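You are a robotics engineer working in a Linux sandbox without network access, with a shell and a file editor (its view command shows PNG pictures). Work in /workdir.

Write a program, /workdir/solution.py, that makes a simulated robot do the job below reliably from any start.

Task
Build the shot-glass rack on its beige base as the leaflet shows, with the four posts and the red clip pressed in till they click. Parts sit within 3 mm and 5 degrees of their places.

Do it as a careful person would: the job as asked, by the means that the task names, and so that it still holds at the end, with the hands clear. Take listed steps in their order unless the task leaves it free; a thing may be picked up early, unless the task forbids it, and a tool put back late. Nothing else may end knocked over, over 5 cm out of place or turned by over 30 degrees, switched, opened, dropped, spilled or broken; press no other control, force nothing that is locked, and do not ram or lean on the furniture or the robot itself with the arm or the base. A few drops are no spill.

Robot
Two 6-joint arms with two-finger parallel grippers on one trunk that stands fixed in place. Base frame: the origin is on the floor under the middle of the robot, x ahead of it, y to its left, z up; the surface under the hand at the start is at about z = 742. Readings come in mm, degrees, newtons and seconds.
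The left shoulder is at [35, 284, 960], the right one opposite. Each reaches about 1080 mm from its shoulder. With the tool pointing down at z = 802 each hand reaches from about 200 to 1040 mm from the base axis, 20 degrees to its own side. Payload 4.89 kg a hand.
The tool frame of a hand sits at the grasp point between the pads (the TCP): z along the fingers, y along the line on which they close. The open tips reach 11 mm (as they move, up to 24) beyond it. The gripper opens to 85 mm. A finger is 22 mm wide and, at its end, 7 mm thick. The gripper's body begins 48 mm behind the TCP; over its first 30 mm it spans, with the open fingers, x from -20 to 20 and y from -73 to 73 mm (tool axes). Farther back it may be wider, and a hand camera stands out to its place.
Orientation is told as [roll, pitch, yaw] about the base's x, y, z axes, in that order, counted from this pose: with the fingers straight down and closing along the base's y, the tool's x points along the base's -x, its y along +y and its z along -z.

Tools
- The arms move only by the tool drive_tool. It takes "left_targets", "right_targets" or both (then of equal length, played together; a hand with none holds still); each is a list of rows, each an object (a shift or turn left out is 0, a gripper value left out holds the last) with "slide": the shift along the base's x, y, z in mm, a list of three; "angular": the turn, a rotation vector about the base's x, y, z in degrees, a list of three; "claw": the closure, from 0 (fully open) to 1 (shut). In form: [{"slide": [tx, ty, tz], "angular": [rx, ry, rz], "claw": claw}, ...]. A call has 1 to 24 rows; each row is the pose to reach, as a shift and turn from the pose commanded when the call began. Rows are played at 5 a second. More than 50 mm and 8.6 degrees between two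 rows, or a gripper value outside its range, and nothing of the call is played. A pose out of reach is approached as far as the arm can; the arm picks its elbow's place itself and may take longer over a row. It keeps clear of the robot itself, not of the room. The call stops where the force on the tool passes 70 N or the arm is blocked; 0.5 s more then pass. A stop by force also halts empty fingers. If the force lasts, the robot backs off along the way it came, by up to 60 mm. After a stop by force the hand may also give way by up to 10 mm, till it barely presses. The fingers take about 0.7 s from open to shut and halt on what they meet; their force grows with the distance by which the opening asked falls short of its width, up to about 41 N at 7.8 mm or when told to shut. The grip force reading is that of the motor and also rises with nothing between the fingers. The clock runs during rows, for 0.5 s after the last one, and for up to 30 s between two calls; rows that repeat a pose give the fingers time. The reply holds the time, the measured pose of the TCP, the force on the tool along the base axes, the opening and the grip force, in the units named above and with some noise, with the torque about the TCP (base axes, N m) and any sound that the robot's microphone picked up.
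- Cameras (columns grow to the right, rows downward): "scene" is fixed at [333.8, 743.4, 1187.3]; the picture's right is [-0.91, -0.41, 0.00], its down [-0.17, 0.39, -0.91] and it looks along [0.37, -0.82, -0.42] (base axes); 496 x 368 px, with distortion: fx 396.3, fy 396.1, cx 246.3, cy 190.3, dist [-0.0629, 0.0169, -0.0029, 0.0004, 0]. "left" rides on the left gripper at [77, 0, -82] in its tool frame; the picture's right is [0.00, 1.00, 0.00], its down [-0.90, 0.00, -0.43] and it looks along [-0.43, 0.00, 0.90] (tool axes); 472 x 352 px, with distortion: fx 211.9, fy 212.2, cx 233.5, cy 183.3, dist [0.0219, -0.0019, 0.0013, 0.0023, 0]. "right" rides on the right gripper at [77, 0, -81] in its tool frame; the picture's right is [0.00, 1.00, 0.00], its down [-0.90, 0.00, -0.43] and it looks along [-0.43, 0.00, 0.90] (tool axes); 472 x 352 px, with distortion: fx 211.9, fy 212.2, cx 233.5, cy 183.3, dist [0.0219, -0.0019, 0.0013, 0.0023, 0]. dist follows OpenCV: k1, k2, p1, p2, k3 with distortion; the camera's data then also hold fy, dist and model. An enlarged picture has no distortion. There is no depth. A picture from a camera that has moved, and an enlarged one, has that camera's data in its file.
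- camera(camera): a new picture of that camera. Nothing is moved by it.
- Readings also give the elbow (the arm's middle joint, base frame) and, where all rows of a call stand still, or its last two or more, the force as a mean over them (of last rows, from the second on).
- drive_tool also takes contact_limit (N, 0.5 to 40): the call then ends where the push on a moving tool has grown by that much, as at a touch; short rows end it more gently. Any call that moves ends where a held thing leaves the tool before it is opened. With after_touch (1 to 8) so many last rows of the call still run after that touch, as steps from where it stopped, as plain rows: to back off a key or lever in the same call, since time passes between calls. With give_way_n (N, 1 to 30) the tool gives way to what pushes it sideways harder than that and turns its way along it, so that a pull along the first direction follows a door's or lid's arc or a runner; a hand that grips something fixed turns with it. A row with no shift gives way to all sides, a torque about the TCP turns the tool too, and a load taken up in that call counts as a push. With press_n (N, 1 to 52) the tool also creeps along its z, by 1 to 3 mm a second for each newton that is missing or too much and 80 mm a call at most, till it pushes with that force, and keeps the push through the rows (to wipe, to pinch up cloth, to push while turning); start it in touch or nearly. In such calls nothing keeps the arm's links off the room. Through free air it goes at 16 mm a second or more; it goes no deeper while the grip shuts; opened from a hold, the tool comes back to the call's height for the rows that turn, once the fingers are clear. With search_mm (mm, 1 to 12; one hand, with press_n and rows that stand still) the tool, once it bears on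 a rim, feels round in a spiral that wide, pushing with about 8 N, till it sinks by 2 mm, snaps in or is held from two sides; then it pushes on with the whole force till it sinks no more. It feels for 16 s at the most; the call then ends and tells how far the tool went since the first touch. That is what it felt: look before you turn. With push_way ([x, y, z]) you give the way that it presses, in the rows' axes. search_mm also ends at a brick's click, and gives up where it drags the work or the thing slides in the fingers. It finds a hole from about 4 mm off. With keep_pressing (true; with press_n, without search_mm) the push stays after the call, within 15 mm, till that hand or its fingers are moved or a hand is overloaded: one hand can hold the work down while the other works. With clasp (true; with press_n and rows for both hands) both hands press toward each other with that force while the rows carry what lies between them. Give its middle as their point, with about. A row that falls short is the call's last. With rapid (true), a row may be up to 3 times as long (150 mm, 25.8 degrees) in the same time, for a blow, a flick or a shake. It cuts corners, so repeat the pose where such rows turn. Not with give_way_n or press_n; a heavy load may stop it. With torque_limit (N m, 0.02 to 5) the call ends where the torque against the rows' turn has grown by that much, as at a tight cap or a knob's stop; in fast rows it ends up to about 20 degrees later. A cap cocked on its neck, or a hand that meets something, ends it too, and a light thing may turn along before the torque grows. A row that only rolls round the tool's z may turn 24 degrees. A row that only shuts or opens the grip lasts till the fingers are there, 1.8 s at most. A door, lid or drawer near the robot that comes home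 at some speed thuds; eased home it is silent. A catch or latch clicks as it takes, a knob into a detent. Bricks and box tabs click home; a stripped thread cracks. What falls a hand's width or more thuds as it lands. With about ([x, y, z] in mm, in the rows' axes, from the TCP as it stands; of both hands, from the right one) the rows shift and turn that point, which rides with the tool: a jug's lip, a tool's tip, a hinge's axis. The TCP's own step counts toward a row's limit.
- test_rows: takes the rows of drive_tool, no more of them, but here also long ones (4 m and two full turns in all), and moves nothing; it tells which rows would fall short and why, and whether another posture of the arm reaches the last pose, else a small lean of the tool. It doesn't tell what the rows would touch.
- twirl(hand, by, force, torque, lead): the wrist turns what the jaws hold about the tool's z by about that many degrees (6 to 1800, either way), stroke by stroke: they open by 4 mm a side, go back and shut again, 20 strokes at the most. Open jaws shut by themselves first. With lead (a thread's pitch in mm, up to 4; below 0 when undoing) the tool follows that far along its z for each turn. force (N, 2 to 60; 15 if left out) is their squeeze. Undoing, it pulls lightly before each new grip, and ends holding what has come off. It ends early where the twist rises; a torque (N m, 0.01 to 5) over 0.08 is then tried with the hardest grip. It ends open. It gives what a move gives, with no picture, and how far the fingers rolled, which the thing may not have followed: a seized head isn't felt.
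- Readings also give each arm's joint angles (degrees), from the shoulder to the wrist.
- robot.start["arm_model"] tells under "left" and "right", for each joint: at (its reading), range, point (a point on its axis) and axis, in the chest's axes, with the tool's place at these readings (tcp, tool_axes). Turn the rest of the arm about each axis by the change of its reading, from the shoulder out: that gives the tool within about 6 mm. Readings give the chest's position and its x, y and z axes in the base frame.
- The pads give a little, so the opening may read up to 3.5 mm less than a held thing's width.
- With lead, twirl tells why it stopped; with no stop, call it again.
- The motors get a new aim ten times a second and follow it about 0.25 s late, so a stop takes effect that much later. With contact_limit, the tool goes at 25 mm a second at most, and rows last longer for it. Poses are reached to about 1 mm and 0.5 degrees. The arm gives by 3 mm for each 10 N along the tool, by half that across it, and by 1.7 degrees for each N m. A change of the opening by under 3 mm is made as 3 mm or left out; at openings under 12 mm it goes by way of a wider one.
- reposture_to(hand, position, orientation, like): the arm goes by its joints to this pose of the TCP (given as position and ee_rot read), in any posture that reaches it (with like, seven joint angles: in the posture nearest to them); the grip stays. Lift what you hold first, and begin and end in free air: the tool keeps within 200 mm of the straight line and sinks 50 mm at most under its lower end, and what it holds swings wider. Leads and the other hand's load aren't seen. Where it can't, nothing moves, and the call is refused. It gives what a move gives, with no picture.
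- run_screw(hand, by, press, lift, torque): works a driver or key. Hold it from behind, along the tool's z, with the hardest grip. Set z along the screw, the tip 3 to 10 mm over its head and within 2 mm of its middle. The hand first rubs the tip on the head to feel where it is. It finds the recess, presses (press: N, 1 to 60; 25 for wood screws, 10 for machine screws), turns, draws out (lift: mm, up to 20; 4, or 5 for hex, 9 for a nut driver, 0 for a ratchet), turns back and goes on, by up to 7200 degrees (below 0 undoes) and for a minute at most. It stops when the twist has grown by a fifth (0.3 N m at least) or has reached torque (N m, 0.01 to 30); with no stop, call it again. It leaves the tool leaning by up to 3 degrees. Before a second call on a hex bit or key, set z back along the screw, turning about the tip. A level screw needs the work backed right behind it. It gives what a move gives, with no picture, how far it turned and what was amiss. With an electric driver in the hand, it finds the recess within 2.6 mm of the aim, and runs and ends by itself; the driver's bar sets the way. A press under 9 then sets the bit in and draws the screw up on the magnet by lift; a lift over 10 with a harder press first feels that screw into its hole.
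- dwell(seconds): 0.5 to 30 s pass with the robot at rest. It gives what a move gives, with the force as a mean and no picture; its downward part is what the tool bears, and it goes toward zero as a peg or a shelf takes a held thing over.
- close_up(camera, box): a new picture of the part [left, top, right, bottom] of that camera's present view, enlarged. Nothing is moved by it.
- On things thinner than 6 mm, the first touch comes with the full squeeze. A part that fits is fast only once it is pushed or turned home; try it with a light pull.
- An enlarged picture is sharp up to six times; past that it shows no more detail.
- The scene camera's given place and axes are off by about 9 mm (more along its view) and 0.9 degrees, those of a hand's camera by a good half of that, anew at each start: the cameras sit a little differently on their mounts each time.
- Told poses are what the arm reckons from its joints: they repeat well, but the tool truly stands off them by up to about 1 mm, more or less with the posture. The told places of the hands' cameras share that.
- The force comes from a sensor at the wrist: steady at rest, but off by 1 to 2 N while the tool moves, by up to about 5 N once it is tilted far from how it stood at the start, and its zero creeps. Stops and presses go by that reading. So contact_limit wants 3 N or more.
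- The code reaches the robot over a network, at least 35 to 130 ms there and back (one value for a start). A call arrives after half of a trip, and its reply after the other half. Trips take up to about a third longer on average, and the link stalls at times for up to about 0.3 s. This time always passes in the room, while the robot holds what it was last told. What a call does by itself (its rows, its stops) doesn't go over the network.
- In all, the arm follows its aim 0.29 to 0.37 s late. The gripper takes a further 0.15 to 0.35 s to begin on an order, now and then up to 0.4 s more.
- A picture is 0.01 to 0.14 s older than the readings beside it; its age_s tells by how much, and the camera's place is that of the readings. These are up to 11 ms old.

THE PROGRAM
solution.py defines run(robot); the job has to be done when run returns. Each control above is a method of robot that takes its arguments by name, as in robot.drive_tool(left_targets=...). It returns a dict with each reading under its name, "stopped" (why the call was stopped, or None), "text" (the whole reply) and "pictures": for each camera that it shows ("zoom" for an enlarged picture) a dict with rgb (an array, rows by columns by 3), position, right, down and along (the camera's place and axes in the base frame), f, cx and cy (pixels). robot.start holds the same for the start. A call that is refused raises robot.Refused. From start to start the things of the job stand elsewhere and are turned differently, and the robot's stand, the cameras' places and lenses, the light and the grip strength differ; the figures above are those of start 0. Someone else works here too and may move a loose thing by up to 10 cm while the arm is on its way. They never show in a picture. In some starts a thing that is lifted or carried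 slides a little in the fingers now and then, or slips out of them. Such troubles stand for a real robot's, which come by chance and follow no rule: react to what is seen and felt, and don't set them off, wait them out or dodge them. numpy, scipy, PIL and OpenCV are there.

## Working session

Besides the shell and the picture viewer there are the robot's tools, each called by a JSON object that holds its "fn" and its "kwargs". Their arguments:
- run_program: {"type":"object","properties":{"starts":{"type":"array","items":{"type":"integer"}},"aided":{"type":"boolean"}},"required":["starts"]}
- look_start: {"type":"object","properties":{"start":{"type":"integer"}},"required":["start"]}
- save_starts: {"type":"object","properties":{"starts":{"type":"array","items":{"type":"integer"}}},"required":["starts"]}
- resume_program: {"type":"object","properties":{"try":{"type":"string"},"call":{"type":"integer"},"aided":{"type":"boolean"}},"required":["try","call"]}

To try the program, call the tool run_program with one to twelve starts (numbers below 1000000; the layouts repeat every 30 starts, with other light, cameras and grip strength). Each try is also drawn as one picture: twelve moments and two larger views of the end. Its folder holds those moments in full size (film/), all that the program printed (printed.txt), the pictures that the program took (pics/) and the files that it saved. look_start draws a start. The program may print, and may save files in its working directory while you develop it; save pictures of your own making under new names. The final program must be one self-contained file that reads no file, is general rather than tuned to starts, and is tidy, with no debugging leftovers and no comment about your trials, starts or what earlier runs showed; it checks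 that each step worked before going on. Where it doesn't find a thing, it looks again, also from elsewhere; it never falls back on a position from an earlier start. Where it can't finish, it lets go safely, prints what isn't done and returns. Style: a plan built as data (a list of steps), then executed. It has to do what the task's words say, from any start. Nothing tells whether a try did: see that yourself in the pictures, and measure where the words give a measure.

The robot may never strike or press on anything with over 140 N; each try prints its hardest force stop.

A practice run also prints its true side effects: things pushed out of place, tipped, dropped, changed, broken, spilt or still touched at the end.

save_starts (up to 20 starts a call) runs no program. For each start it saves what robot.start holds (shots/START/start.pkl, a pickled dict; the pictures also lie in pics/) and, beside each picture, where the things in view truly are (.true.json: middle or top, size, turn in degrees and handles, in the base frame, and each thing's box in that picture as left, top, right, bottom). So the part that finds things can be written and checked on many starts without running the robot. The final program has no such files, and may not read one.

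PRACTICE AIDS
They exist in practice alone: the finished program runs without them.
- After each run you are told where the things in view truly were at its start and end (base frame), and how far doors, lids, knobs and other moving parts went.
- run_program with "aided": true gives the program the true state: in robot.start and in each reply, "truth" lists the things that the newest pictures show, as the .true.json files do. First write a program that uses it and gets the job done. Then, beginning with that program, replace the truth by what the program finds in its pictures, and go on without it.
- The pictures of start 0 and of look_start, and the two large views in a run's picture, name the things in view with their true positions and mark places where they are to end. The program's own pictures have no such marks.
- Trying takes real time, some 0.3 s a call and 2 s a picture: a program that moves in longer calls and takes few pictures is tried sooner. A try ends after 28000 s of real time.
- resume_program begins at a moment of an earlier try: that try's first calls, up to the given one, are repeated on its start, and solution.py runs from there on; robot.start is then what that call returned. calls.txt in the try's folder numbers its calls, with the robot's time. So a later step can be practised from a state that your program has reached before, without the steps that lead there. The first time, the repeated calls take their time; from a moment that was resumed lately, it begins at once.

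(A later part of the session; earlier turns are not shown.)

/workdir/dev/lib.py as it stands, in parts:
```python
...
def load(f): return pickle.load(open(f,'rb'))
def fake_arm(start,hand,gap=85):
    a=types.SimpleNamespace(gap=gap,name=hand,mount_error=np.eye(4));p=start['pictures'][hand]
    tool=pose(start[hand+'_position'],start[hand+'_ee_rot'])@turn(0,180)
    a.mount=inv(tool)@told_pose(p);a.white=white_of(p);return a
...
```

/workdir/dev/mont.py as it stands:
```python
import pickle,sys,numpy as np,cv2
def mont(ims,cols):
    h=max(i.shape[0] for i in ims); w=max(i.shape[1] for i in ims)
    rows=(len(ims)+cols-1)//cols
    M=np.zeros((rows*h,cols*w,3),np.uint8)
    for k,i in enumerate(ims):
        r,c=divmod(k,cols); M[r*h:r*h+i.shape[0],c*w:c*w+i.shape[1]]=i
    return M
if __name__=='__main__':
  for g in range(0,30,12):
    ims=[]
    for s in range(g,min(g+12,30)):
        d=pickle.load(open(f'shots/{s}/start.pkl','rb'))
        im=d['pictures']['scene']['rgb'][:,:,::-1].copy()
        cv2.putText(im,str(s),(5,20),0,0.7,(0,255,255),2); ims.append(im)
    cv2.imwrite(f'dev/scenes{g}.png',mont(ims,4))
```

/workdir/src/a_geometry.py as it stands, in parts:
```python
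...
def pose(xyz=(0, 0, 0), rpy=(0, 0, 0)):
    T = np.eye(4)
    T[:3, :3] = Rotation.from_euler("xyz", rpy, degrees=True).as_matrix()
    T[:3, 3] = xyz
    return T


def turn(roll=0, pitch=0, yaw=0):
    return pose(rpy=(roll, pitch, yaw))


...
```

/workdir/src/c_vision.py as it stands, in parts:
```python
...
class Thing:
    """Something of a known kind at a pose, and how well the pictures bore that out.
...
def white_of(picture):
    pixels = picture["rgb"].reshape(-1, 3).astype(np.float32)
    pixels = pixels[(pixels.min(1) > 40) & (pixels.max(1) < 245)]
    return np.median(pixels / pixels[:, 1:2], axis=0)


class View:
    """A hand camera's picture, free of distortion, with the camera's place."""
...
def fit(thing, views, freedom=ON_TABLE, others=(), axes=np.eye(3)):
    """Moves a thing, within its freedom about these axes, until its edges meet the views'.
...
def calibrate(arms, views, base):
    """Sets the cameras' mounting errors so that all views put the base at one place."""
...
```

```bash
cd /workdir; cat src/a_geometry.py src/b_shapes.py
```

```text
"""Builds the shot-glass rack in the leaflet's order: dividers, clip, posts, rails.

Parts are found by fitting their known edges to the hand cameras' pictures. The cameras are
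first calibrated on the rack's base. A part that lies on its side is passed to the other hand
to get it upright. Poses are 4 x 4 matrices; units are mm, degrees and newtons.
"""
import functools
import itertools
import re
from collections import namedtuple

import cv2
import numpy as np
from numpy.linalg import inv, norm
from scipy.optimize import least_squares
from scipy.spatial.distance import cdist
from scipy.spatial.transform import Rotation


class Trouble(Exception):
    """A step did not work out."""


# ---------------------------------------------------------------- rigid motions

def pose(xyz=(0, 0, 0), rpy=(0, 0, 0)):
    T = np.eye(4)
    T[:3, :3] = Rotation.from_euler("xyz", rpy, degrees=True).as_matrix()
    T[:3, 3] = xyz
    return T


def turn(roll=0, pitch=0, yaw=0):
    return pose(rpy=(roll, pitch, yaw))


def from_vector(v):
    """The pose for a shift and a rotation vector."""
    T = np.eye(4)
    T[:3, :3] = Rotation.from_rotvec(v[3:], degrees=True).as_matrix()
    T[:3, 3] = v[:3]
    return T


def difference(T, T0):
    """The shift and rotation vector that lead from T0 to T."""
    rotation = Rotation.from_matrix(T[:3, :3] @ T0[:3, :3].T)
    return np.r_[T[:3, 3] - T0[:3, 3], rotation.as_rotvec(degrees=True)]


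def apply(T, points):
    return np.asarray(points, float) @ T[:3, :3].T + T[:3, 3]


def raised(T, height):
    return pose((0, 0, height)) @ T


def unit(v):
    return v / np.maximum(norm(v, axis=-1, keepdims=True), 1e-9)


# ---------------------------------------------------------------- shapes

# A mark is a sample of an edge: point, tangent, normal of its face (0: any) and the side on
# which that face lies (1: left of the tangent, -1: right of it, 0: not used).

def line(a, b, count, normal=(0, 0, 0), side=0):
    a, b = np.array(a, float), np.array(b, float)
    return [np.r_[a + (b - a) * t, unit(b - a), normal, side]
            for t in (np.arange(count) + 0.5) / count]


def rectangle(centre, size, counts, side=1):
    """The rim of a level face (side 1) or of a hole in one (side -1)."""
    marks = []
    for k, (out_x, out_y) in enumerate([(0, -1), (1, 0), (0, 1), (-1, 0)]):
        middle = np.add(centre, (out_x * size[0] / 2, out_y * size[1] / 2, 0))
        half = 0.42 * size[k % 2] * np.array([-out_y, out_x, 0])
        marks += line(middle - half, middle + half, counts[k % 2], (0, 0, 1), side)
    return marks


def ring(centre, radius, count, normal=(0, 0, 1), side=-1):
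    angles = np.arange(count) * 2 * np.pi / count
    return [np.r_[np.add(centre, (radius * c, radius * s, 0)), -s, c, 0, normal, side]
            for c, s in zip(np.cos(angles), np.sin(angles))]


def carried(T, marks):
    """The marks, moved by T."""
    marks = np.array(marks)
    marks[:, :9] = (marks[:, :9].reshape(-1, 3, 3) @ T[:3, :3].T).reshape(-1, 9)
    marks[:, :3] += T[:3, 3]
    return marks


def box(x, y, z):
    return np.sort([x, y, z], axis=1).T.astype(float)


def box_edges(corners, count):
    marks = []
    for axis, i, j in itertools.product(range(3), (0, 1), (0, 1)):
        ends = np.zeros((2, 3))
        ends[:, axis] = corners[:, axis] + (1.5, -1.5)
        ends[:, axis - 1], ends[:, axis - 2] = corners[i, axis - 1], corners[j, axis - 2]
        marks += line(ends[0], ends[1], count)
    return marks


class Shape:
    """A solid made of boxes and of rods (radius, z0, z1) about its z axis."""

    def __init__(self, boxes=(), rods=(), marks=(), spots=(), colour="grey", axis=0):
        self.boxes = np.reshape(boxes, (-1, 2, 3))
        self.rods = rods
        self.marks = np.reshape(marks, (-1, 10))
        self.spots = np.reshape(spots, (-1, 3))
        self.colour = colour
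        self.axis = axis
        round_bounds = [box((-r, r), (-r, r), (z0, z1)) for r, z0, z1 in rods]
        self.bounds = np.reshape([*self.boxes, *round_bounds], (-1, 2, 3))
        self.low, self.high = self.bounds.min((0, 1)), self.bounds.max((0, 1))
        self.middle = (self.low + self.high) / 2
        self.radius = norm(self.high - self.middle)

    def marks_from(self, eye):
        """The marks, with the outlines that the rods show to this eye."""
        marks = [self.marks]
        for r, z0, z1 in self.rods:
            spread = np.arccos(min(1, r / max(np.hypot(eye[0], eye[1]), 1e-9)))
            for angle in np.arctan2(eye[1], eye[0]) + np.array([spread, -spread]):
                x, y = r * np.cos(angle), r * np.sin(angle)
                marks += line((x, y, z0 + 1), (x, y, z1 - 1), 12 * (z1 - z0 > 5))
        return np.vstack(marks)

    def hides(self, points, eye, grow=-0.15):
        """Which of the points the solid hides from the eye, all in its own frame."""
        rays = eye - points
        rays[np.abs(rays) < 1e-6] = 1e-6
        a = (self.boxes[:, :1] - grow - points) / rays
        b = (self.boxes[:, 1:] + grow - points) / rays
        enter, leave = np.minimum(a, b).max(2), np.maximum(a, b).min(2)
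        hidden = (np.maximum(enter, 0) < np.minimum(leave, 1)).any(0)
        for r, z0, z1 in self.rods:
            level = (rays[:, :2] ** 2).sum(1)
            nearest = -(points[:, :2] * rays[:, :2]).sum(1) / level
            square = nearest ** 2 - ((points[:, :2] ** 2).sum(1) - (r + grow) ** 2) / level
            half = np.sqrt(np.maximum(square, 0))
            a, b = (np.array([[z0 - grow], [z1 + grow]]) - points[:, 2]) / rays[:, 2]
            enter = np.maximum(nearest - half, np.minimum(a, b))
            leave = np.minimum(nearest + half, np.maximum(a, b))
            hidden |= np.maximum(enter, 0) < np.minimum(leave, 1)
        return hidden

    def distance(self, points):
        """From each point to the solid; below zero inside it."""
        def outside(excess):
            return norm(np.maximum(excess, 0), axis=-1) + np.minimum(excess.max(-1), 0)

        found = list(outside(np.maximum(self.boxes[:, :1] - points, points - self.boxes[:, 1:])))
        for r, z0, z1 in self.rods:
            height = np.maximum(z0 - points[:, 2], points[:, 2] - z1)
            found.append(outside(np.c_[norm(points[:, :2], axis=1) - r, height]))
        return np.min(found, axis=0)

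    def skin(self):
        """Points that cover the surface."""
        points = []
        for low, high in self.boxes:
            counts = np.clip(np.ceil((high - low) / 7), 1, 4 + (high - low) // 25).astype(int) + 1
            grid = np.array(list(itertools.product(*map(np.linspace, low, high, counts))))
            points.extend(grid[((grid == low) | (grid == high)).any(1)])
        for r, z0, z1 in self.rods:
            points += [mark[:3] for z in np.linspace(z0, z1, 4) for mark in ring((0, 0, z), r, 10)]
        return np.array(points)

    def clearance(self, T, other, other_T, enough=30):
        """The gap between this solid at pose T and another, as far as it is less than enough."""
        relative = inv(other_T) @ T
        if norm(apply(relative, self.middle) - other.middle) > self.radius + other.radius + enough:
            return enough
        points = apply(relative, self.skin)
        points = points[((points > other.low - enough) & (points < other.high + enough)).all(1)]
        if not len(points):
            return enough
        return min(enough, other.distance(points).min(),
                   self.distance(apply(inv(relative), other.skin)).min())


CORNERS = [(x, y) for x in (-117, 117) for y in (-95, 95)]


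def base_shape():
    boxes = [box((-20, 20), (-112, -90), (0, 20)), box((-11, 11), (-104.5, -99.5), (20, 33)),
             box((-108, 108), (-86, 86), (0, 6))]
    marks = rectangle((0, -101, 20), (40, 22), (10, 5))
    del marks[15:25]
    spots = [(x, -108, 18.5) for x in (-14, 0, 14)]
    for x, y in CORNERS:
        boxes.append(box((x - 11, x + 11), (y - 11, y + 11), (0, 42)))
        marks += rectangle((x, y, 42), (22, 22), (4, 4)) + ring((x, y, 42), 5.65, 12)
        spots += [(x + dx, y + dy, 40.5) for dx in (-7, 7) for dy in (-7, 7)]
    for s in (-1, 1):
        boxes += [box((108 * s, 112 * s), (-84, 84), (0, 42)),
                  box((-106, 106), (86 * s, 90 * s), (0, 42))]
        spots += [(110 * s, t, 42) for t in (-66, -22, 22, 66)]
        spots += [(t, 88 * s, 42) for t in (-88, -44, 0, 44, 88)]
    marks += rectangle((0, 0, 42), (224, 180), (24, 20))
    marks += rectangle((0, 0, 42), (216, 172), (14, 12), -1)
    for x, y in itertools.product(range(-77, 78, 22), range(-55, 56, 22)):
        marks += rectangle((x, y, 6), (16, 16), (1, 1), -1)
    return Shape(boxes, marks=marks, spots=spots, colour="beige")


def divider_shape(length, notches, notches_up, colour):
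    end = length / 2
    stops = [-end - 2.5, *notches, end + 2.5]
    teeth = [(a + 2.5, b - 2.5) for a, b in zip(stops, stops[1:])]
    whole = [(-end, end)]
    upper, lower = (teeth, whole) if notches_up else (whole, teeth)
    boxes, marks = [], []
    for spans, rim, inward in ((upper, 50, -1), (lower, 0, 1)):
        for a, b in spans:
            boxes += [box((a, b), (-2, 2), (25, rim + 3 * inward)),
                      box((a + 3, b - 3), (-2, 2), (25 + inward, rim))]
            count = int((b - a) / 8)
            if rim:
                marks += rectangle(((a + b) / 2, 0, rim), (b - a - 4, 4), (count, 0))
            for s in (-1, 1):
                marks += line((a + 4, 2 * s, rim), (b - 4, 2 * s, rim), count // 2, (0, s, 0))
                for x, y in itertools.product((a, b), (-2, 2)):
                    marks += line((x, y, 25 - 3 * inward), (x, y, rim + 4 * inward), 4, (0, s, 0))
    for s in (-1, 1):
        for x, z, out, up in ((end, 47, -1, 0.33), (end - 2, 50, -1, -0.5), (end, 3, 1, 0.33)):
            marks += line((x * s, -1.2, z), (x * s, 1.2, z), 5, (out * s, 0, up), s)
        for x, z in itertools.product(np.arange(notches[0] - 22, end, 44), (14, 36)):
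            hole = carried(pose((x, 2 * s, z), (-90 * s, 0, 0)), ring((0, 0, 0), 5, 8))
            marks.extend(hole[hole[:, 2] > z - 1])
    spots = [(x, 0, 48) for a, b in teeth for x in (a + 7, b - 7)] + [(4.5 - end, 0, 48), (end - 4.5, 0, 48)]
    return Shape(boxes, marks=marks, spots=spots, colour=colour)


def rail_shape(length, lug_top, colour):
    hole, side = length / 2 - 11, int(colour != "grey")
    boxes = [box((11 - hole, hole - 11), (-11, 11), (0, 16))]
    marks = []
    for T, top in ((pose(), lug_top), (pose((0, 0, 16), (180, 0, 0)), 24 - lug_top)):
        face = rectangle((0, 0, 16), (length - 44, 22), (24, 6 * (top < 16)), side)
        for s in (-1, 1):
            face += rectangle((s * hole, 0, top), (22, 22), (4, 0), side)
            face += line((s * length / 2, -9, top), (s * length / 2, 9, top), 6, (0, 0, 1), s * side)
            face += ring((s * hole, 0, top), 4.55, 14, side=-side)
        marks.extend(carried(T, face))
    for s in (-1, 1):
        boxes.append(box((s * hole - 11, s * hole + 11), (-11, 11), (lug_top - 8, lug_top)))
        for z in (0, 16):
            marks += line((15 - hole, 11 * s, z), (hole - 15, 11 * s, z), 8, (0, s, 0))
        for x, z in ((length / 2, lug_top), (hole - 11, 24 - lug_top)):
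            for end in (-x, x):
                marks += line((end, 11 * s, z - 7), (end, 11 * s, z - 1), 3, (0, s, 0))
    spots = [(x, 0, 15) for x in np.linspace(20 - hole, hole - 20, 9)]
    return Shape(boxes, marks=marks, spots=spots, colour=colour)


def post_shape():
    marks = []
    for z, radius, count in [(0, 4, 12), (12, 10, 24), (52, 10, 24), (71, 2.3, 10)]:
        marks += ring((0, 0, z), radius, count, (0, 0, 0), 0)
    return Shape(rods=[(4, 0, 1.8), (5.5, 1.8, 12), (10, 12, 52), (4, 52, 69), (2.3, 69, 71)],
                 marks=marks, spots=[(0, 0, z) for z in (20, 32, 44)], axis=2)


def clip_shape():
    block, fin = box((-17.4, 17.4), (-10, 10), (0, 16)), box((-16.6, 16.6), (-3, 3), (16, 37.5))
    spots = [(x, 0, z) for x in (-12, 0, 12) for z in (7, 20, 31)]
    return Shape([block, fin], marks=box_edges(block, 6) + box_edges(fin, 5), spots=spots,
                 colour="red")


def post_holder_shape():
    marks = rectangle((0, 0, 18.5), (186, 38), (16, 8), 1)
    return Shape([box((-93, 93), (-19, 19), (0, 18.5))], marks=marks,
                 spots=[(x, 0, 18.5) for x in (-50, 0, 50)])


def divider_holder_shape():
    boxes, marks = [box((-74, 74), (-119.5, 119.5), (0, 5))], []
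    for x in (-66, 66):
        boxes.append(box((x - 8, x + 8), (-119.5, 119.5), (5, 20)))
        for y in range(-85, 86, 34):
            marks += rectangle((x, y, 20), (16, 29), (1, 3))
        for y in (-112, 112):
            marks += rectangle((x, y, 20), (16, 15), (3, 2))
    for y in (-119.5, 119.5):
        marks += line((-55, y, 5), (55, y, 5), 6, (0, 0, 1))
    spots = [(x, y, 20) for x in (-66, 66) for y in range(-85, 86, 34)]
    return Shape(boxes, marks=marks, spots=spots)


def neighbour_shape():
    """The job on the left: its blue mat, and the room that its pumps, bins and leaflet take."""
    boxes = [box((-87.5, 87.5), (-58, 58), (0, 26)), box((-75, 75), (-44, 60), (26, 135)),
             box((-200, -120), (-80, 100), (0, 30)), box((-200, 120), (100, 220), (0, 135)),
             box((118, 280), (34, 220), (0, 110)), box((180, 280), (34, 220), (110, 270))]
    marks = rectangle((0, 0, 26), (175, 116), (12, 8), 0) + line((-219, -80, 0), (-219, 100, 0), 16)
    for y in (-94, -105):
        marks += line((-205, y, 0), (95, y, 0), 16)
    spots = [(x, y, 0) for x in (-210, -105) for y in (-75, -30, 30, 90)]
    return Shape(boxes, marks=marks, spots=spots, colour="pale blue")


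def leaflet_shape():
    """The sheet with its lower panels, and the rim of the mat in front of it."""
    marks = line((-200, -7.5, 5), (200, -7.5, 5), 16)
    for y in (0, 8, 95):
        marks += line((-200, y, 0), (200, y, 0), 16)
    for x in (-210, -201, -67, 67, 201, 210):
        marks += line((x, 8, 0), (x, 130, 0), 8)
    return Shape([box((-210, 210), (0, 297), (-60, 0))], marks=marks,
                 spots=[(x, 4, 0) for x in (-150, 0, 150)])


def fingertip(gap):
    """How far the fingertips reach beyond the TCP at this opening."""
    return -33 + np.sqrt(57 ** 2 - (gap / 2 - 5.4) ** 2)


@functools.cache
def gripper_shape(gap, whole=True):
    """The hand at this opening; if not whole, only what its own camera can see of it."""
    tip, half = fingertip(gap), gap / 2
    boxes = [box((-20, 20), (-42, 42), (-90, -46))]
    if whole:
        boxes += [box((-38, 38), (-38, 38), (-200, -88)), box((-55, -33), (-25, 25), (-122, -75)),
                  box((38, 100), (-22, 22), (-116, -78)), box((-42, 42), (-42, 42), (-290, -190))]
    for s in (-1, 1):
        boxes += [box((-11, 11), (s * half, s * (half + 7)), (tip - 6, tip)),
                  box((-11, 11), (s * half, s * (half + 11.5)), (tip - 38, tip - 6)),
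                  box((-14, 14), (s * half, s * (half + 32)), (tip - 54, tip - 38)),
                  box((-19, 19), (s * 5, s * (half * 0.55 + 50)), (-48, tip - 54)),
                  box((-19, 19), (s * 5, s * (half * 0.25 + 63)), (-76 - half * 0.4, -48))]
    return Shape(boxes)


# A way in which a thing can rest: its pose over the table, and the turns that are searched.
Rest = namedtuple("Rest", "pose yaws")
# There are count things of a kind; so many of the likeliest places are checked for them.
Kind = namedtuple("Kind", "shape rests count places")
LEVEL = Rest(pose(), range(0, 180, 2))
IN_HOLDER = Rest(pose((0, 0, 5)), range(0, 180, 2))
KINDS = {
    "base": Kind(base_shape(), [Rest(pose(), range(0, 360, 2))], 1, 1),
    "leaflet": Kind(leaflet_shape(), [Rest(pose((0, 0, 4), (60, 0, 0)), range(250, 290))], 1, 1),
    "neighbour": Kind(neighbour_shape(), [Rest(pose(), range(-20, 20))], 1, 1),
    "long divider": Kind(divider_shape(215, (-66, -22, 22, 66), True, "blue"), [IN_HOLDER], 3, 12),
    "short divider": Kind(divider_shape(171, (-44, 0, 44), False, "green"), [IN_HOLDER], 4, 16),
    "divider holder": Kind(divider_holder_shape(), [LEVEL], 1, 4),
    "long rail": Kind(rail_shape(256, 8, "beige"), [LEVEL], 2, 8),
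    "short rail": Kind(rail_shape(212, 16, "grey"), [LEVEL], 2, 10),
    "clip": Kind(clip_shape(), [Rest(pose(), range(0, 180, 10)),
                                Rest(pose((0, 18, 10), (90, 0, 0)), range(0, 360, 10)),
                                Rest(pose((0, 17, 14.4), (107.7, 0, 0)), range(0, 360, 10))], 1, 4),
    "post holder": Kind(post_holder_shape(), [LEVEL], 1, 4),
    "post": Kind(post_shape(), [Rest(pose((0, 32, 10), (90, 0, 0)), range(0, 360, 6))], 4, 40),
}
HOLDER_HOLES = [pose((x, 0, 6.5)) for x in (-75, -25, 25, 75)]
FIXTURES = ("leaflet", "neighbour")


def fallen_rests(kind, tilted):
    """How a fallen part may lie on the table or on other things: level, or with one end up."""
    shape = KINDS[kind].shape
    rolls, pitches = {"divider": (range(0, 136, 15), (-16, -8, 8, 16)),
                      "rail": ((0, 45, 90, 135, 180), (-20, -10, -5, 5, 10, 20)),
                      "clip": ((0, 90, 108), (-45, 45, 90)),
                      "post": ((0,), (-90, -65, -40, -20, 20, 40, 65, 90))}[kind.split()[-1]]
    lying = turn(pitch=90 * (shape.axis == 2)) @ pose(-shape.middle)
    for roll, pitch in itertools.product(rolls, pitches if tilted else [0]):
        T = turn(roll, pitch) @ lying
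        for floor in (0, 18, 42, 56):
            yield Rest(raised(T, floor - apply(T, shape.skin)[:, 2].min()),
                       np.arange(0, 360, 360 / shape.radius))
```

```bash
cd /workdir; cat src/d_arms.py; cat dev/t21.py; cat dev/debug.py; ls runs | wc -l; ls runs/*/scan0.pkl runs/*/scan1.pkl 2>/dev/null | wc -l; ls shots | head -40
```

```text
# ---------------------------------------------------------------- arms

FLIP = turn(pitch=180)
UPPER_ARM, FOREARM, WRIST_ASIDE, WRIST_LINK, WRIST_BACK = 425, 392, 134, 100, 242
STRETCH_RANGE, ROLL_LIMIT = (250, 806), 168


def tool_pose(xyz, pitch=0, yaw=0):
    return pose(xyz, (0, pitch, yaw)) @ FLIP


class Arm:
    """One arm's readings, geometry, camera and load."""

    def __init__(self, name, start):
        self.name = name
        self.side = 1 if name == "left" else -1
        self.shoulder = np.add(start["chest position"], (60, 420 * self.side, 0))
        self.home = tool_pose((380, 450 * self.side, 1100))
        self.read(start)
        picture = start["pictures"][name]
        self.mount = inv(self.tool) @ told_pose(picture)
        self.mount_error = np.eye(4)
        self.white = white_of(picture)
        self.frame = np.array(picture["rgb"].shape[1::-1])
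        self.focal, self.centre = picture["f"], (picture["cx"], picture["cy"])
        self.load = self.grasp = None

    def read(self, reply):
        self.tool = pose(reply[f"{self.name}_position"], reply[f"{self.name}_ee_rot"]) @ FLIP
        self.gap = reply[f"{self.name}_finger_gap"]

    @property
    def held(self):
        """The load, with its pose in the room."""
        return self.load.moved(self.tool)

    def solids(self, T):
        """The shapes and poses of the hand and its load, were the tool at T."""
        load = [(self.load.shape, T @ self.load.pose)] if self.load else []
        return [(gripper_shape(round(self.gap)), T)] + load

    def wrist(self, position, pointing):
        """The wrist's three joints, from the tool inward, and the level axis of the innermost."""
        outer = position - WRIST_BACK * pointing
        x, y, _ = outer - self.shoulder
        heading = np.arctan2(y, x) + self.side * np.arcsin(min(1, WRIST_ASIDE / np.hypot(x, y)))
        across = np.array([-np.sin(heading), np.cos(heading), 0])
        middle = outer - WRIST_LINK * unit(np.cross(pointing, across))
        return outer, middle, middle + self.side * WRIST_ASIDE * across, self.side * across

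    def unrolled(self, position, pointing):
        """The tool's pose with its last joint at 0."""
        outer, middle, *_ = self.wrist(position, pointing)
        T, x = pose(position), unit(middle - outer)
        T[:3, :3] = np.c_[x, np.cross(pointing, x), pointing]
        return T

    def posture(self, T):
        """The arm's stretch and the roll of its last joint at this tool pose."""
        inner = self.wrist(T[:3, 3], T[:3, 2])[2]
        x, y, _ = T[:3, 0] @ self.unrolled(T[:3, 3], T[:3, 2])[:3, :3]
        return norm(inner - self.shoulder), np.degrees(np.arctan2(y, x))

    def balls(self, T):
        """Centres and radii of balls that make up the arm and the hand, were the tool at T."""
        outer, middle, inner, outward = self.wrist(T[:3, 3], T[:3, 2])
        stretch, way = norm(inner - self.shoulder), unit(inner - self.shoulder)
        along = min(UPPER_ARM, (stretch ** 2 + UPPER_ARM ** 2 - FOREARM ** 2) / (2 * stretch))
        up = self.side * np.cross(way, outward)
        elbow = self.shoulder + along * way + np.sqrt(UPPER_ARM ** 2 - along ** 2) * up
        joints = [apply(T, (0, 0, -100)), outer, middle, inner, elbow,
                  elbow - 138 * outward, self.shoulder - 138 * outward]
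        links = [np.c_[np.linspace(a, b + 20 * unit(b - a), 12), np.full(12, radius)]
                 for a, b, radius in zip(joints, joints[1:], (42, 42, 42, 45, 60, 58))]
        skin = apply(T, gripper_shape(round(self.gap)).skin[::6])
        return np.vstack([*links, np.c_[skin, np.zeros(len(skin))]])

    def distance(self, T, other, other_T):
        """The gap between this arm and the other, with their tools at these poses."""
        a, b = self.balls(T), other.balls(other_T)
        return (cdist(a[:, :3], b[:, :3]) - a[:, 3:] - b[:, 3]).min()

    def reaches(self, T):
        stretch, roll = self.posture(T)
        return STRETCH_RANGE[0] < stretch < STRETCH_RANGE[1] and abs(roll) < ROLL_LIMIT

    def within_reach(self, T):
        """The pose, drawn toward the shoulder as far as is needed to reach it."""
        while self.posture(T)[0] > STRETCH_RANGE[1]:
            T = pose(8 * unit((self.shoulder - T[:3, 3]) * (1, 1, 0))) @ T
        return T

    def path(self, start, goal, count):
        """Poses along a straight move, turning the way round that the last joint allows."""
        rolls = self.posture(start)[1], self.posture(goal)[1]
        poses = []
        for t in np.arange(1, count + 1) / count:
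            T = start + t * (goal - start)
            poses.append(self.unrolled(T[:3, 3], unit(T[:3, 2])) @ turn(yaw=np.interp(t, (0, 1), rolls)))
        return poses

    def rows_needed(self, start, goal, stride):
        poses = [start, *self.path(start, goal, 6)]
        steps = np.array([difference(b, a) for a, b in zip(poses, poses[1:])])
        rows = max(norm(steps[:, :3], axis=1).max() / stride, norm(steps[:, 3:], axis=1).max() / 8)
        return max(1, int(np.ceil(6 * rows)))


class Hands:
    """Moves the two arms and takes their pictures."""

    def __init__(self, robot):
        self.robot = robot
        self.lost = None
        self.clicked = False
        self.arms = [Arm(name, robot.start) for name in ("left", "right")]

    def other(self, arm):
        return self.arms[arm is self.arms[0]]

    def play(self, paths, claw=None, **options):
        for arm, path in paths.items():
            steps = [difference(T, arm.tool).tolist() for T in path]
            grip = {} if claw is None else {"claw": claw}
            options[f"{arm.name}_targets"] = [{"slide": s[:3], "angular": s[3:], **grip} for s in steps]
        reply = self.robot.drive_tool(**options)
        self.clicked |= bool(re.search("heard:.*(snap|click)", reply["text"]))
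        for arm in self.arms:
            arm.read(reply)
        for arm in self.arms:
            if arm.load and arm.gap < max(1, arm.grasp.width - 5):
                self.lost, arm.load = arm.held, None
                raise Trouble(f"the {self.lost.kind} slipped out of the jaws")
        return reply

    def move(self, goals, **options):
        """Moves the given arms straight to their goals, through free air, and checks that they arrive."""
        for _ in range(2):
            self.head_for(goals, **options)
            if all(np.abs(difference(goal, arm.tool)).max() < 5 for arm, goal in goals.items()):
                return
        raise Trouble("a hand fell short of its goal")

    def head_for(self, goals, **options):
        count = max(arm.rows_needed(arm.tool, goal, 48) for arm, goal in goals.items())
        paths = {arm: arm.path(arm.tool, goal, count) + [goal] for arm, goal in goals.items()}
        left, right = self.arms
        both = [[arm.tool, *paths.get(arm, [arm.tool] * count)] for arm in self.arms]
        gaps = [left.distance(a, right, b) for a, b in zip(*both)]
        if min(gaps) < min(10, gaps[0] - 2):
            raise Trouble("the arms would meet")
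        for part in np.array_split(np.arange(count + 1), 1 + count // 20):
            reply = self.play({arm: [path[k] for k in part] for arm, path in paths.items()}, **options)
            if reply["stopped"]:
                raise Trouble(reply["stopped"])

    def feel(self, arm, goal, limit=5, stride=4):
        """Moves slowly toward the goal until a touch; gives the distance that is left."""
        count = min(23, arm.rows_needed(arm.tool, goal, stride))
        self.play({arm: arm.path(arm.tool, goal, count) + [goal]}, contact_limit=limit)
        return norm(difference(goal, arm.tool)[:3])

    def press(self, arm, force, sway=0, rows=12):
        """Pushes down, circling with this radius."""
        angles = np.linspace(0, 3 * np.pi, rows - 2)
        path = [pose((sway * np.cos(a), sway * np.sin(a), 0)) @ arm.tool for a in angles]
        self.play({arm: path + [arm.tool] * 2}, press_n=force, push_way=[0, 0, -1])

    def set_jaws(self, arm, gap):
        self.play({arm: [arm.tool] * 2}, claw=float(np.clip(1 - gap / 85, 0, 1)))

    def view(self, arm):
        return View(self.robot.camera(camera=arm.name)["pictures"][arm.name], arm, self.other(arm))

    def close_view(self, arm, points):
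        """A picture of these points, as large as it can be."""
        local = apply(inv(arm.tool @ arm.mount @ arm.mount_error), points)
        pixels = arm.focal * local[:, :2] / np.maximum(local[:, 2:], 10) + arm.centre
        low, high = (np.clip(p, 0, arm.frame) for p in (pixels.min(0), pixels.max(0)))
        size = arm.frame * max(1 / 6, *((high - low) / arm.frame))
        if size[0] > 0.9 * arm.frame[0]:
            return self.view(arm)
        corner = np.clip((low + high - size) / 2, 0, arm.frame - size)
        reply = self.robot.close_up(camera=arm.name, box=[*corner.tolist(), *(corner + size).tolist()])
        return View(reply["pictures"]["zoom"], arm, self.other(arm))


# offline survey on saved scans: t21.py tag:n ...
from lib import *
from multiprocessing import Pool
NAME={'corner post':'post'}
def one(a):
    tag,n=a.split(':');t0=time.time()
    d=get_scan(tag,int(n));b=Builder(types.SimpleNamespace(start=d['start']))
    b.rack=d['K'][0];b.rack.riders=tuple(Thing(*o) for o in d['seated']);b.table=load(f'{run_dir(tag)}/scan0.pkl')['known'][0][1][2,3];b.scan=lambda:d['V'];b.settle_doubts=lambda k:None
    b.survey(PLAN[min(15,len(d['seated']))])
    out=[];used=set()
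    for t in d['truth']:
        k=NAME.get(t['name'],t['name'])
        if k not in KINDS: continue
        c=[x for x in b.things if x.kind==k and norm(x.middle-t['centre'])<6]
        if c: used.add(id(c[0]))
        if not c: out.append(f"MISS {k} {t['centre']} t{t['tilt']}")
        elif c[0].quality<.5: out.append(f"low {k} {c[0].quality:.2f}")
    for x in b.loose:
        if x.kind in NAME.values() or 'rail' in x.kind or x.kind.endswith('divider'):
            if id(x) not in used: out.append(f'FALSE {x.kind} {x.middle[:2].round()} {x.quality:.2f}')
    K={x.kind:x for x in b.loose}
    fx=' '.join(f'{k[:4]}{K[k].pose[:2,3].round().astype(int)}{100*K[k].quality:.0f}' if k in K else 'no-'+k for k in('leaflet','divider holder','post holder','clip'))+' posts '+' '.join('%.0f'%(100*x.quality) for x in b.parts('post'))
    if n=='0': pickle.dump([(t.kind,t.pose) for t in b.things],open(f'dev/known{int(tag.split("start")[1])%30}.pkl','wb'))
    return f'{a} {time.time()-t0:.0f}s {fx} | '+'; '.join(out)
if __name__=='__main__':
    with Pool(2,maxtasksperchild=3) as p:
        for r in p.imap(one,sys.argv[1:]): print(r,flush=True)


# ================= DEBUG (dev only)
import pickle, sys, traceback, time, os
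np.set_printoptions(precision=1, suppress=True, linewidth=200)
_log = open('log.txt', 'w'); _S = dict(t=0, n=0, pics=[], depth=0, truth={}, calls=0)
def _f(x): return '%.2f' % x if isinstance(x, (float, np.floating)) else str(x)
def note(*a): _log.write('%5.0f #%d ' % (_S['t'], _S['calls']) + ' '.join(map(_f, a)) + '\n'); _log.flush()
def _draw(view, things, others=(), sc=1.5):
    im = cv2.resize(np.clip(255*(view.image.clip(0)/255)**.8, 0, 255).astype(np.uint8)[:, :, ::-1], None, fx=sc, fy=sc, interpolation=cv2.INTER_CUBIC)
    for t in things:
        m = Edges([view], t, others, 2.5)
        if not m.enough: continue
        for p, s in zip(view.project(m.points)[0], m.nearest(0)[1]):
            cv2.circle(im, tuple(np.round(((p+.5)*sc-.5)*16).astype(int)), 16, (0, int(255*s), int(255*(1-s))), -1, cv2.LINE_AA, 4)
    return im
def _pack(view): return dict(pic=view.pic, hand=view.arm.name, gap=view.gap0, err=view.arm.mount_error, shift=view.shift, other=view.other0)
_fit = fit; _search = search
def fit(thing, views, freedom=ON_TABLE, others=(), axes=np.eye(3)):
    return _rec(_fit(thing, views, freedom, others, axes), thing, views, freedom, others, axes)
def search(thing, views, freedom, others, axes, *a):
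    return _rec(_search(thing, views, freedom, others, axes, *a), thing, views, freedom, others, axes)
def _rec(r, thing, views, freedom, others, axes):
    names = [f.name for f in traceback.extract_stack()][:-2] + ['']
    if not {'confirm', 'calibrate', 'sight_base', 'search', 'find_fallen'} & set(names):
        _S['n'] += 1; os.makedirs('fits', exist_ok=True)
        d = np.r_[(r.middle - thing.middle) @ axes, difference(r.pose, thing.pose)[3:] @ axes]
        note('  fit%03d' % _S['n'], names[-2], thing.kind, 'q', r.quality, d)
        if thing.kind != 'base' or r.quality < .5:
            im = np.hstack([cv2.resize(_draw(v, [r], others), (708, 528)) for v in views[:2]]); cv2.putText(im, '%s %.2f' % (names[-2], r.quality), (60, 16), 0, .6, (0, 255, 255))
            cv2.imwrite('fits/%03d.jpg' % _S['n'], im)
            pickle.dump(dict(views=[_pack(v) for v in views], kind=thing.kind, pose=thing.pose, out=r.pose, freedom=freedom, axes=axes,
                         others=[(t.kind, t.pose) for t in others], who=names[-2], riders=[(t.kind, t.pose) for t in thing.riders]), open('fits/%03d.pkl' % _S['n'], 'wb'))
    return r
_vi = View.__init__
def _view_init(self, picture, arm, other):
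    _vi(self, picture, arm, other); self.pic = picture; self.gap0 = arm.gap; self.other0 = (other.gap, other.tool)
View.__init__ = _view_init
_scan = Builder.scan
def _scan2(self):
    _S['truth'] = {}; views = _scan(self); _S['views'] = views; return views
Builder.scan = _scan2
_la = Builder.look_around
def _la2(self, arm, point, span):
    if self.rack: _S['truth'] = {}
    _S['point'] = point; _S['around'] = _la(self, arm, point, span); return _S['around']
Builder.look_around = _la2
_pr = Planner.route
def _route(self, thing, *a):
    r = _pr(self, thing, *a)
    if not r or r.cost > 4:
        sl = lambda h: np.degrees(np.arccos(np.clip(-(h.part @ h.tool)[2, 2], -1, 1)))
        note('  route', *[m[:3, 3] for m in a], thing.kind, thing.middle, thing.quality, r and '%.1f %s%.0f w%d open%d %s %s%.0f' % (r.cost, r.pick.arm.name, sl(r.pick), r.pick.grasp.width, r.pick.opening, '>' * len(r.passings), r.place.arm.name, sl(r.place)))
    return r
Planner.route = _route
class _Robot:
    def __init__(s, r): s.r = r; s.start = r.start; s.Refused = r.Refused
    def __getattr__(s, k):
        def call(**a):
            r = getattr(s.r, k)(**a); _S['calls'] += 1; _S['t'] = r.get('t', _S['t'])
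            for t in r.get('truth') or []: _S['truth'][t['name'], tuple(t['centre'])] = t
            if k == 'drive_tool':
                extra = [l for l in r['text'].split('\n') if not l.startswith(('t:', 'left_', 'right_', 'chest', 'left joints', 'right joints'))]
                opts = {n: v for n, v in a.items() if 'targets' not in n and n != 'push_way'}
                h = 'left' if 'left_targets' in a else 'right'; rows = a[h + '_targets']
                if extra or opts or 'claw' in rows[0] and rows[0]['claw'] == 1:
                    note('   ', h[0].upper(), opts, 'claw' in rows[0] and rows[0]['claw'] or '', 'gap', r[h + '_finger_gap'], 'F', r[h + '_force'], 'z', r[h + '_position'][2], ' | '.join(extra).replace('the force on the tool changed by as much as was asked; the commanded pose now lies on the row\'s line, as far along as the tool got', 'touch'))
            return r
        return call
def _wrap(name):
    f = getattr(Builder, name)
    def g(self, *a, **k):
        note(name, *[getattr(x, 'kind', None) or getattr(x, 'name', None) or '' for x in a], *([a[0].cost, a[0].tool[:3, 3], a[0].stroke, a[0].on_top] if name == 'nudge' else []))
        try: r = f(self, *a, **k)
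        except Trouble as e: raise
        if name == 'find_lost':
            note('lost', self.lost.kind, self.lost in self.loose, self.lost.middle, self.lost.quality, self.lost.pose[2, :3], [(t['centre'], t.get('tilt'), t['yaw']) for t in _S['truth'].values() if t['name'].endswith(self.lost.kind) and norm(np.array(t['centre']) - self.lost.middle) < 150])
            _S['fl'] = _S.get('fl', -1) + 1
            pickle.dump(dict(views=[_pack(v) for v in _S['around']], truth=list(_S['truth'].values()), start=_S['start'], table=self.table, point=_S['point'], lost=(self.lost.kind, self.lost.pose), known=[(t.kind, t.pose) for t in self.things if t is not self.lost]), open('lost%d.pkl' % _S['fl'], 'wb'))
        if name == 'survey':
            note('base', self.rack.pose[:3, 3], self.rack.quality, ' '.join('%s%s %.0f (%.0f %.0f);' % (t.kind[0], t.kind.split()[-1][:3], 100 * t.quality, *t.middle[:2]) for t in sorted(self.loose, key=lambda t: t.kind)))
            _S['sv'] = _S.get('sv', -1) + 1
            pickle.dump(dict(views=[_pack(v) for v in _S['views']], truth=list(_S['truth'].values()), start=_S['start'], seated=[(t.kind, t.pose) for t in self.rack.riders], known=[(t.kind, t.pose) for t in self.things]), open('scan%d.pkl' % _S['sv'], 'wb'))
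        return r
    setattr(Builder, name, g)
for _n in ('survey', 'pick', 'hand_over', 'place', 'nudge', 'put_down', 'find_lost', 'examine'): _wrap(_n)
_run = run
def run(robot):
    _S['start'] = dict(robot.start); t0 = time.time()
    try: _run(_Robot(robot))
    except Exception: note(traceback.format_exc()); print(traceback.format_exc()[-600:])
    note('end; real', time.time() - t0, 'cpu', time.process_time())
def _trouble(self, *a): Exception.__init__(self, *a); note('TROUBLE', *a)
Trouble.__init__ = _trouble
110
137
0
1
10
11
12
13
14
15
16
17
18
19
2
20
21
22
23
24
25
26
27
28
29
3
4
5
6
7
8
9
```

```bash
cd /workdir; for r in runs/022_start*; do ls $r/pics/*.png | sed 's/.*\///' | sed -n 20,26p | tr '\n' ' '; echo; done; cat runs/022_start37/pics/030_left.json; ls runs/015_start20 runs/013_start8; ls shots/7 shots/7/pics
```

```text
031_left.png 034_left.png 036_left.png 040_right.png 043_right.png 045_right.png 052_right.png 
031_left.png 034_left.png 036_left.png 040_right.png 043_right.png 045_right.png 052_right.png 
031_left.png 034_left.png 036_left.png 040_right.png 043_right.png 045_right.png 053_left.png 
030_left.png 033_left.png 035_left.png 039_right.png 042_right.png 044_right.png 051_right.png 
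031_left.png 034_left.png 036_left.png 040_right.png 043_right.png 045_right.png 053_right.png 
031_left.png 034_left.png 036_left.png 040_right.png 043_right.png 045_right.png 053_right.png 
031_left.png 034_left.png 036_left.png 040_right.png 043_right.png 045_right.png 053_right.png 
030_left.png 033_left.png 035_left.png 039_right.png 042_right.png 044_right.png 051_right.png 
031_left.png 034_left.png 036_left.png 040_right.png 043_right.png 045_right.png 053_right.png 
031_left.png 034_left.png 036_left.png 040_right.png 043_right.png 045_right.png 052_right.png 
{"position": [572.4, -20.3, 1048.6], "right": [1.0, 0.0001, 0.0015], "down": [-0.0001, -0.9918, 0.1274], "along": [0.0015, -0.1274, -0.9918], "f": 211.9, "cx": 233.5, "cy": 183.3, "fy": 212.2, "dist": [0.0219, -0.0019, 0.0013, 0.0023, 0], "model": "radial", "age_s": 0.025}runs/013_start8:
calls.txt
film
film.png
fits
log.txt
lost0.pkl
pics
printed.txt
scan0.pkl
scan1.pkl
scan2.pkl
solution.py

runs/015_start20:
calls.txt
film
film.png
fits
log.txt
pics
printed.txt
scan0.pkl
solution.py
shots/7:
pics
start.pkl

shots/7/pics:
000_left.json
000_left.png
000_left.true.json
000_right.json
000_right.png
000_right.true.json
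000_scene.json
000_scene.png
000_scene.true.json
```

```bash
cd /workdir; cat dev/lib.py; ls dev/known*.pkl | wc -l; cat shots/7/pics/000_scene.true.json | head -c 900; cat dev/build.sh; for r in runs/01[1-9]_* runs/022_*; do echo -n "$(basename $r) "; done
```

```text
import os; os.environ['OMP_NUM_THREADS']=os.environ['OPENBLAS_NUM_THREADS']='1'
import sys,pickle,time,types,glob; sys.path.insert(0,'/workdir/dev')
for f in sorted(glob.glob('/workdir/src/[a-y]_*.py')): exec(compile(open(f).read(),f,'exec'))
from mont import mont
np.set_printoptions(precision=2,suppress=True,linewidth=160)
def load(f): return pickle.load(open(f,'rb'))
def fake_arm(start,hand,gap=85):
    a=types.SimpleNamespace(gap=gap,name=hand,mount_error=np.eye(4));p=start['pictures'][hand]
    tool=pose(start[hand+'_position'],start[hand+'_ee_rot'])@turn(0,180)
    a.mount=inv(tool)@told_pose(p);a.white=white_of(p);return a
def draw(view,things,sc=1.5,others=(),win=.8):
    im=cv2.resize(np.clip(255*(view.image.clip(0)/255)**.8,0,255).astype(np.uint8)[:,:,::-1],None,fx=sc,fy=sc,interpolation=cv2.INTER_CUBIC)
    for t in things:
        m=Edges([view],t,others,2.5)
        if not m.enough: continue
        for p,s in zip(view.project(m.points)[0],m.nearest(0)[1]):
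            cv2.circle(im,tuple(np.round(((p+.5)*sc-.5)*16).astype(int)),14,(0,int(255*s),int(255*(1-s))),-1,cv2.LINE_AA,4)
    return im
def yaw_of(T): return np.degrees(np.arctan2(T[1,0],T[0,0]))
def unpack(v,start):
    a=fake_arm(start,v['hand'],v['gap']);a.mount_error=v['err']
    w=View(v['pic'],a,types.SimpleNamespace(gap=v['other'][0],tool=v['other'][1]));w.shift=v['shift'];return w
def run_dir(tag): return sorted(glob.glob(f'/workdir/runs/{tag}'))[-1]
def get_fit(tag,n):
    r=run_dir(tag);d=load(f'{r}/fits/{n:03d}.pkl');st=load(f'{r}/scan0.pkl')['start']
    d['V']=[unpack(v,st) for v in d['views']];d['O']=[Thing(*o) for o in d['others'] if o[0] in KINDS];d['T']=Thing(d['kind'],d['pose'],1,[Thing(*o) for o in d.get('riders',[])]);return d
def get_scan(tag,n):
    d=load(f'{run_dir(tag)}/scan{n}.pkl');d['V']=[unpack(v,d['start']) for v in d['views']];d['K']=[Thing(*o) for o in d['known'] if o[0] in KINDS];return d
def note(*a): pass
def grid(ims,cols=2,size=(708,528),out='/tmp/a.png'):
    ims=[cv2.resize(i,size) for i in ims];ims+=[ims[0]*0]*(-len(ims)%cols)
    cv2.imwrite(out,np.vstack([np.hstack(ims[k:k+cols]) for k in range(0,len(ims),cols)]))
28
{"time_s": 0.0, "things": [{"name": "glass rack base", "centre": [574.0, 13.0, 762.0], "size": [256.0, 218.0, 42.0], "yaw": -90.0, "tilt": 0, "foot_top_z": [741.0, 783.0], "box": [157, 188, 307, 268]}, {"name": "long divider", "centre": [544.0, -185.0, 771.0], "size": [215.0, 4.0, 50.0], "yaw": 10.0, "tilt": 0, "foot_top_z": [746.0, 796.0], "box": [218, 228, 312, 293]}, {"name": "long divider", "centre": [556.0, -252.0, 771.0], "size": [215.0, 4.0, 50.0], "yaw": 10.0, "tilt": 0, "foot_top_z": [746.0, 796.0], "box": [247, 240, 342, 311]}, {"name": "long divider", "centre": [574.0, -353.0, 771.0], "size": [215.0, 4.0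, 50.0], "yaw": 10.0, "tilt": 0, "foot_top_z": [746.0, 796.0], "box": [299, 260, 395, 344]}, {"name": "short divider", "centre": [550.0, -219.0, 771.0], "size": [171.0, 4.0, 50.0], "yaw": 10.0, "tilt": 0, "foot_top_z": [746.0, 796.0], "box": [243, 237, 319, 297]}, {"name": "sho#!/bin/bash
# build.sh [extra files...]  -> solution.py
cd /workdir; cat src/[a-y]_*.py "$@" > solution.py
011_start2 011_start3 011_start4 011_start5 011_start6 011_start7 011_start8 011_start9 012_start10 012_start11 012_start12 012_start13 012_start14 012_start15 012_start16 012_start17 012_start18 012_start19 012_start20 012_start21 013_start12 013_start14 013_start16 013_start17 013_start19 013_start3 013_start4 013_start8 014_start10 014_start11 014_start13 014_start15 014_start17 014_start18 014_start19 014_start2 015_start20 015_start21 015_start22 015_start23 015_start24 015_start25 015_start26 015_start27 016_start10 016_start11 016_start15 016_start2 016_start28 016_start29 016_start5 016_start6 017_start10 017_start11 017_start14 017_start15 017_start18 017_start2 017_start24 017_start6 018_start12 018_start14 018_start18 018_start19 018_start22 018_start24 018_start7 018_start9 019_start1 019_start12 019_start18 019_start19 019_start22 019_start3 019_start7 019_start9 022_start30 022_start31 022_start32 022_start33 022_start34 022_start35 022_start36 022_start37 022_start38 022_start39 
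```

```bash
cd /workdir; cat > dev/t40.py <<'EOF'
# cache the calibration views of all runs: /tmp/cal/<run>.pkl
from lib import *
import json
from multiprocessing import Pool
os.makedirs('/tmp/cal',exist_ok=True)
def pic(f):
    p=json.load(open(f[:-4]+'.json'));p['rgb']=cv2.imread(f)[:,:,::-1].copy();return p
def truth(n):
    for f in glob.glob(f'/workdir/shots/{n%30}/pics/*.true.json'):
        for t in json.load(open(f))['things']:
            if t['name']=='glass rack base': return t
def build(r):
    n=int(r.split('start')[-1]);st=load(f'/workdir/shots/{n%30}/start.pkl')
    fs=[f for f in sorted(glob.glob(r+'/pics/*.png')) if not f.split('/')[-1].startswith('000')][16:22]
    arms=[]
    for h in('left','right'):
        a=fake_arm(st,h);a.white=white_of(pic(f'{r}/pics/000_{h}.png'));arms.append(a)
    far=types.SimpleNamespace(gap=85,tool=pose((0,0,3000)))
    return arms,[View(pic(f),arms[k>=3],far) for k,f in enumerate(fs)],truth(n)
def one(r):
    name=r.split('/')[-1]
    try:
        arms,V,t=build(r)
        T=pose((*t['centre'][:2],741.5),(0,0,t['yaw']))@pose((0,3,0))
        b=calibrate(arms,V,Thing('base',T))
        good=b.pose if b.pose[:3,0]@T[:3,0]>0 else b.pose@turn(yaw=180)
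        pickle.dump(dict(err=[a.mount_error for a in arms],pose=good),open(f'/tmp/cal/{name}.pkl','wb'))
        s=[sum(fit(Thing('base',good@turn(yaw=e)),[v]).quality for v in V) for e in(0,180)]
        return f'{name} {s[0]:.2f} {s[1]:.2f} margin {s[0]-s[1]:.2f}'
    except Exception as e: return f'{name} ERR {e!r}'
if __name__=='__main__':
    rs=[r for p in sys.argv[1:] for r in sorted(glob.glob('/workdir/runs/'+p))]
    with Pool(2) as p:
        for r in p.imap(one,rs): print(r,flush=True)
EOF
cd dev; time python3 t40.py '022_*' '01[1-9]_*' > /tmp/t40.txt; sort -k5 -n /tmp/t40.txt | head -24; grep -c . /tmp/t40.txt
```

```text
022_start37 5.59 5.60 margin -0.01
011_start2 ERR FileNotFoundError(2, 'No such file or directory')
011_start3 ERR FileNotFoundError(2, 'No such file or directory')
011_start4 ERR FileNotFoundError(2, 'No such file or directory')
011_start5 ERR FileNotFoundError(2, 'No such file or directory')
011_start6 ERR FileNotFoundError(2, 'No such file or directory')
011_start7 ERR FileNotFoundError(2, 'No such file or directory')
011_start8 ERR FileNotFoundError(2, 'No such file or directory')
011_start9 ERR FileNotFoundError(2, 'No such file or directory')
012_start10 ERR FileNotFoundError(2, 'No such file or directory')
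012_start11 ERR FileNotFoundError(2, 'No such file or directory')
012_start12 ERR FileNotFoundError(2, 'No such file or directory')
012_start13 ERR FileNotFoundError(2, 'No such file or directory')
012_start14 ERR FileNotFoundError(2, 'No such file or directory')
012_start15 ERR FileNotFoundError(2, 'No such file or directory')
012_start16 ERR FileNotFoundError(2, 'No such file or directory')
012_start17 ERR FileNotFoundError(2, 'No such file or directory')
012_start18 ERR FileNotFoundError(2, 'No such file or directory')
012_start19 ERR FileNotFoundError(2, 'No such file or directory')
012_start20 ERR FileNotFoundError(2, 'No such file or directory')
012_start21 ERR FileNotFoundError(2, 'No such file or directory')
018_start9 5.74 5.73 margin 0.02
019_start9 5.75 5.73 margin 0.02
013_start8 5.60 5.56 margin 0.04
86
real	1m13.569s
user	2m13.594s
sys	0m8.923s
```

```bash
cd /workdir; grep -v ERR /tmp/t40.txt | sort -k5 -n | awk '{printf "%s:%s ", $1, $5}'; echo; grep ERR /tmp/t40.txt | grep -v 'FileNot'
```

```text
022_start37:-0.01 018_start9:0.02 019_start9:0.02 013_start8:0.04 022_start38:0.04 022_start33:0.08 013_start16:0.10 019_start7:0.10 016_start29:0.11 019_start3:0.11 013_start3:0.12 014_start19:0.12 018_start7:0.12 022_start39:0.13 013_start19:0.14 022_start32:0.14 016_start28:0.15 018_start19:0.15 019_start18:0.15 022_start30:0.15 014_start13:0.16 014_start15:0.16 014_start2:0.16 015_start24:0.16 015_start26:0.16 015_start27:0.16 016_start15:0.16 016_start6:0.16 017_start15:0.16 017_start24:0.16 019_start12:0.16 019_start19:0.16 013_start14:0.17 014_start11:0.17 014_start18:0.17 015_start23:0.17 016_start2:0.17 017_start10:0.17 017_start2:0.17 018_start18:0.17 019_start1:0.17 022_start31:0.17 013_start12:0.18 014_start10:0.18 015_start21:0.18 015_start25:0.18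 017_start11:0.18 017_start14:0.18 017_start18:0.18 017_start6:0.18 018_start14:0.18 018_start22:0.18 019_start22:0.18 022_start34:0.18 013_start4:0.19 015_start22:0.19 016_start10:0.19 016_start11:0.19 018_start12:0.19 018_start24:0.19 022_start36:0.19 013_start17:0.20 014_start17:0.21 016_start5:0.23 022_start35:0.23 015_start20:0.27 
```

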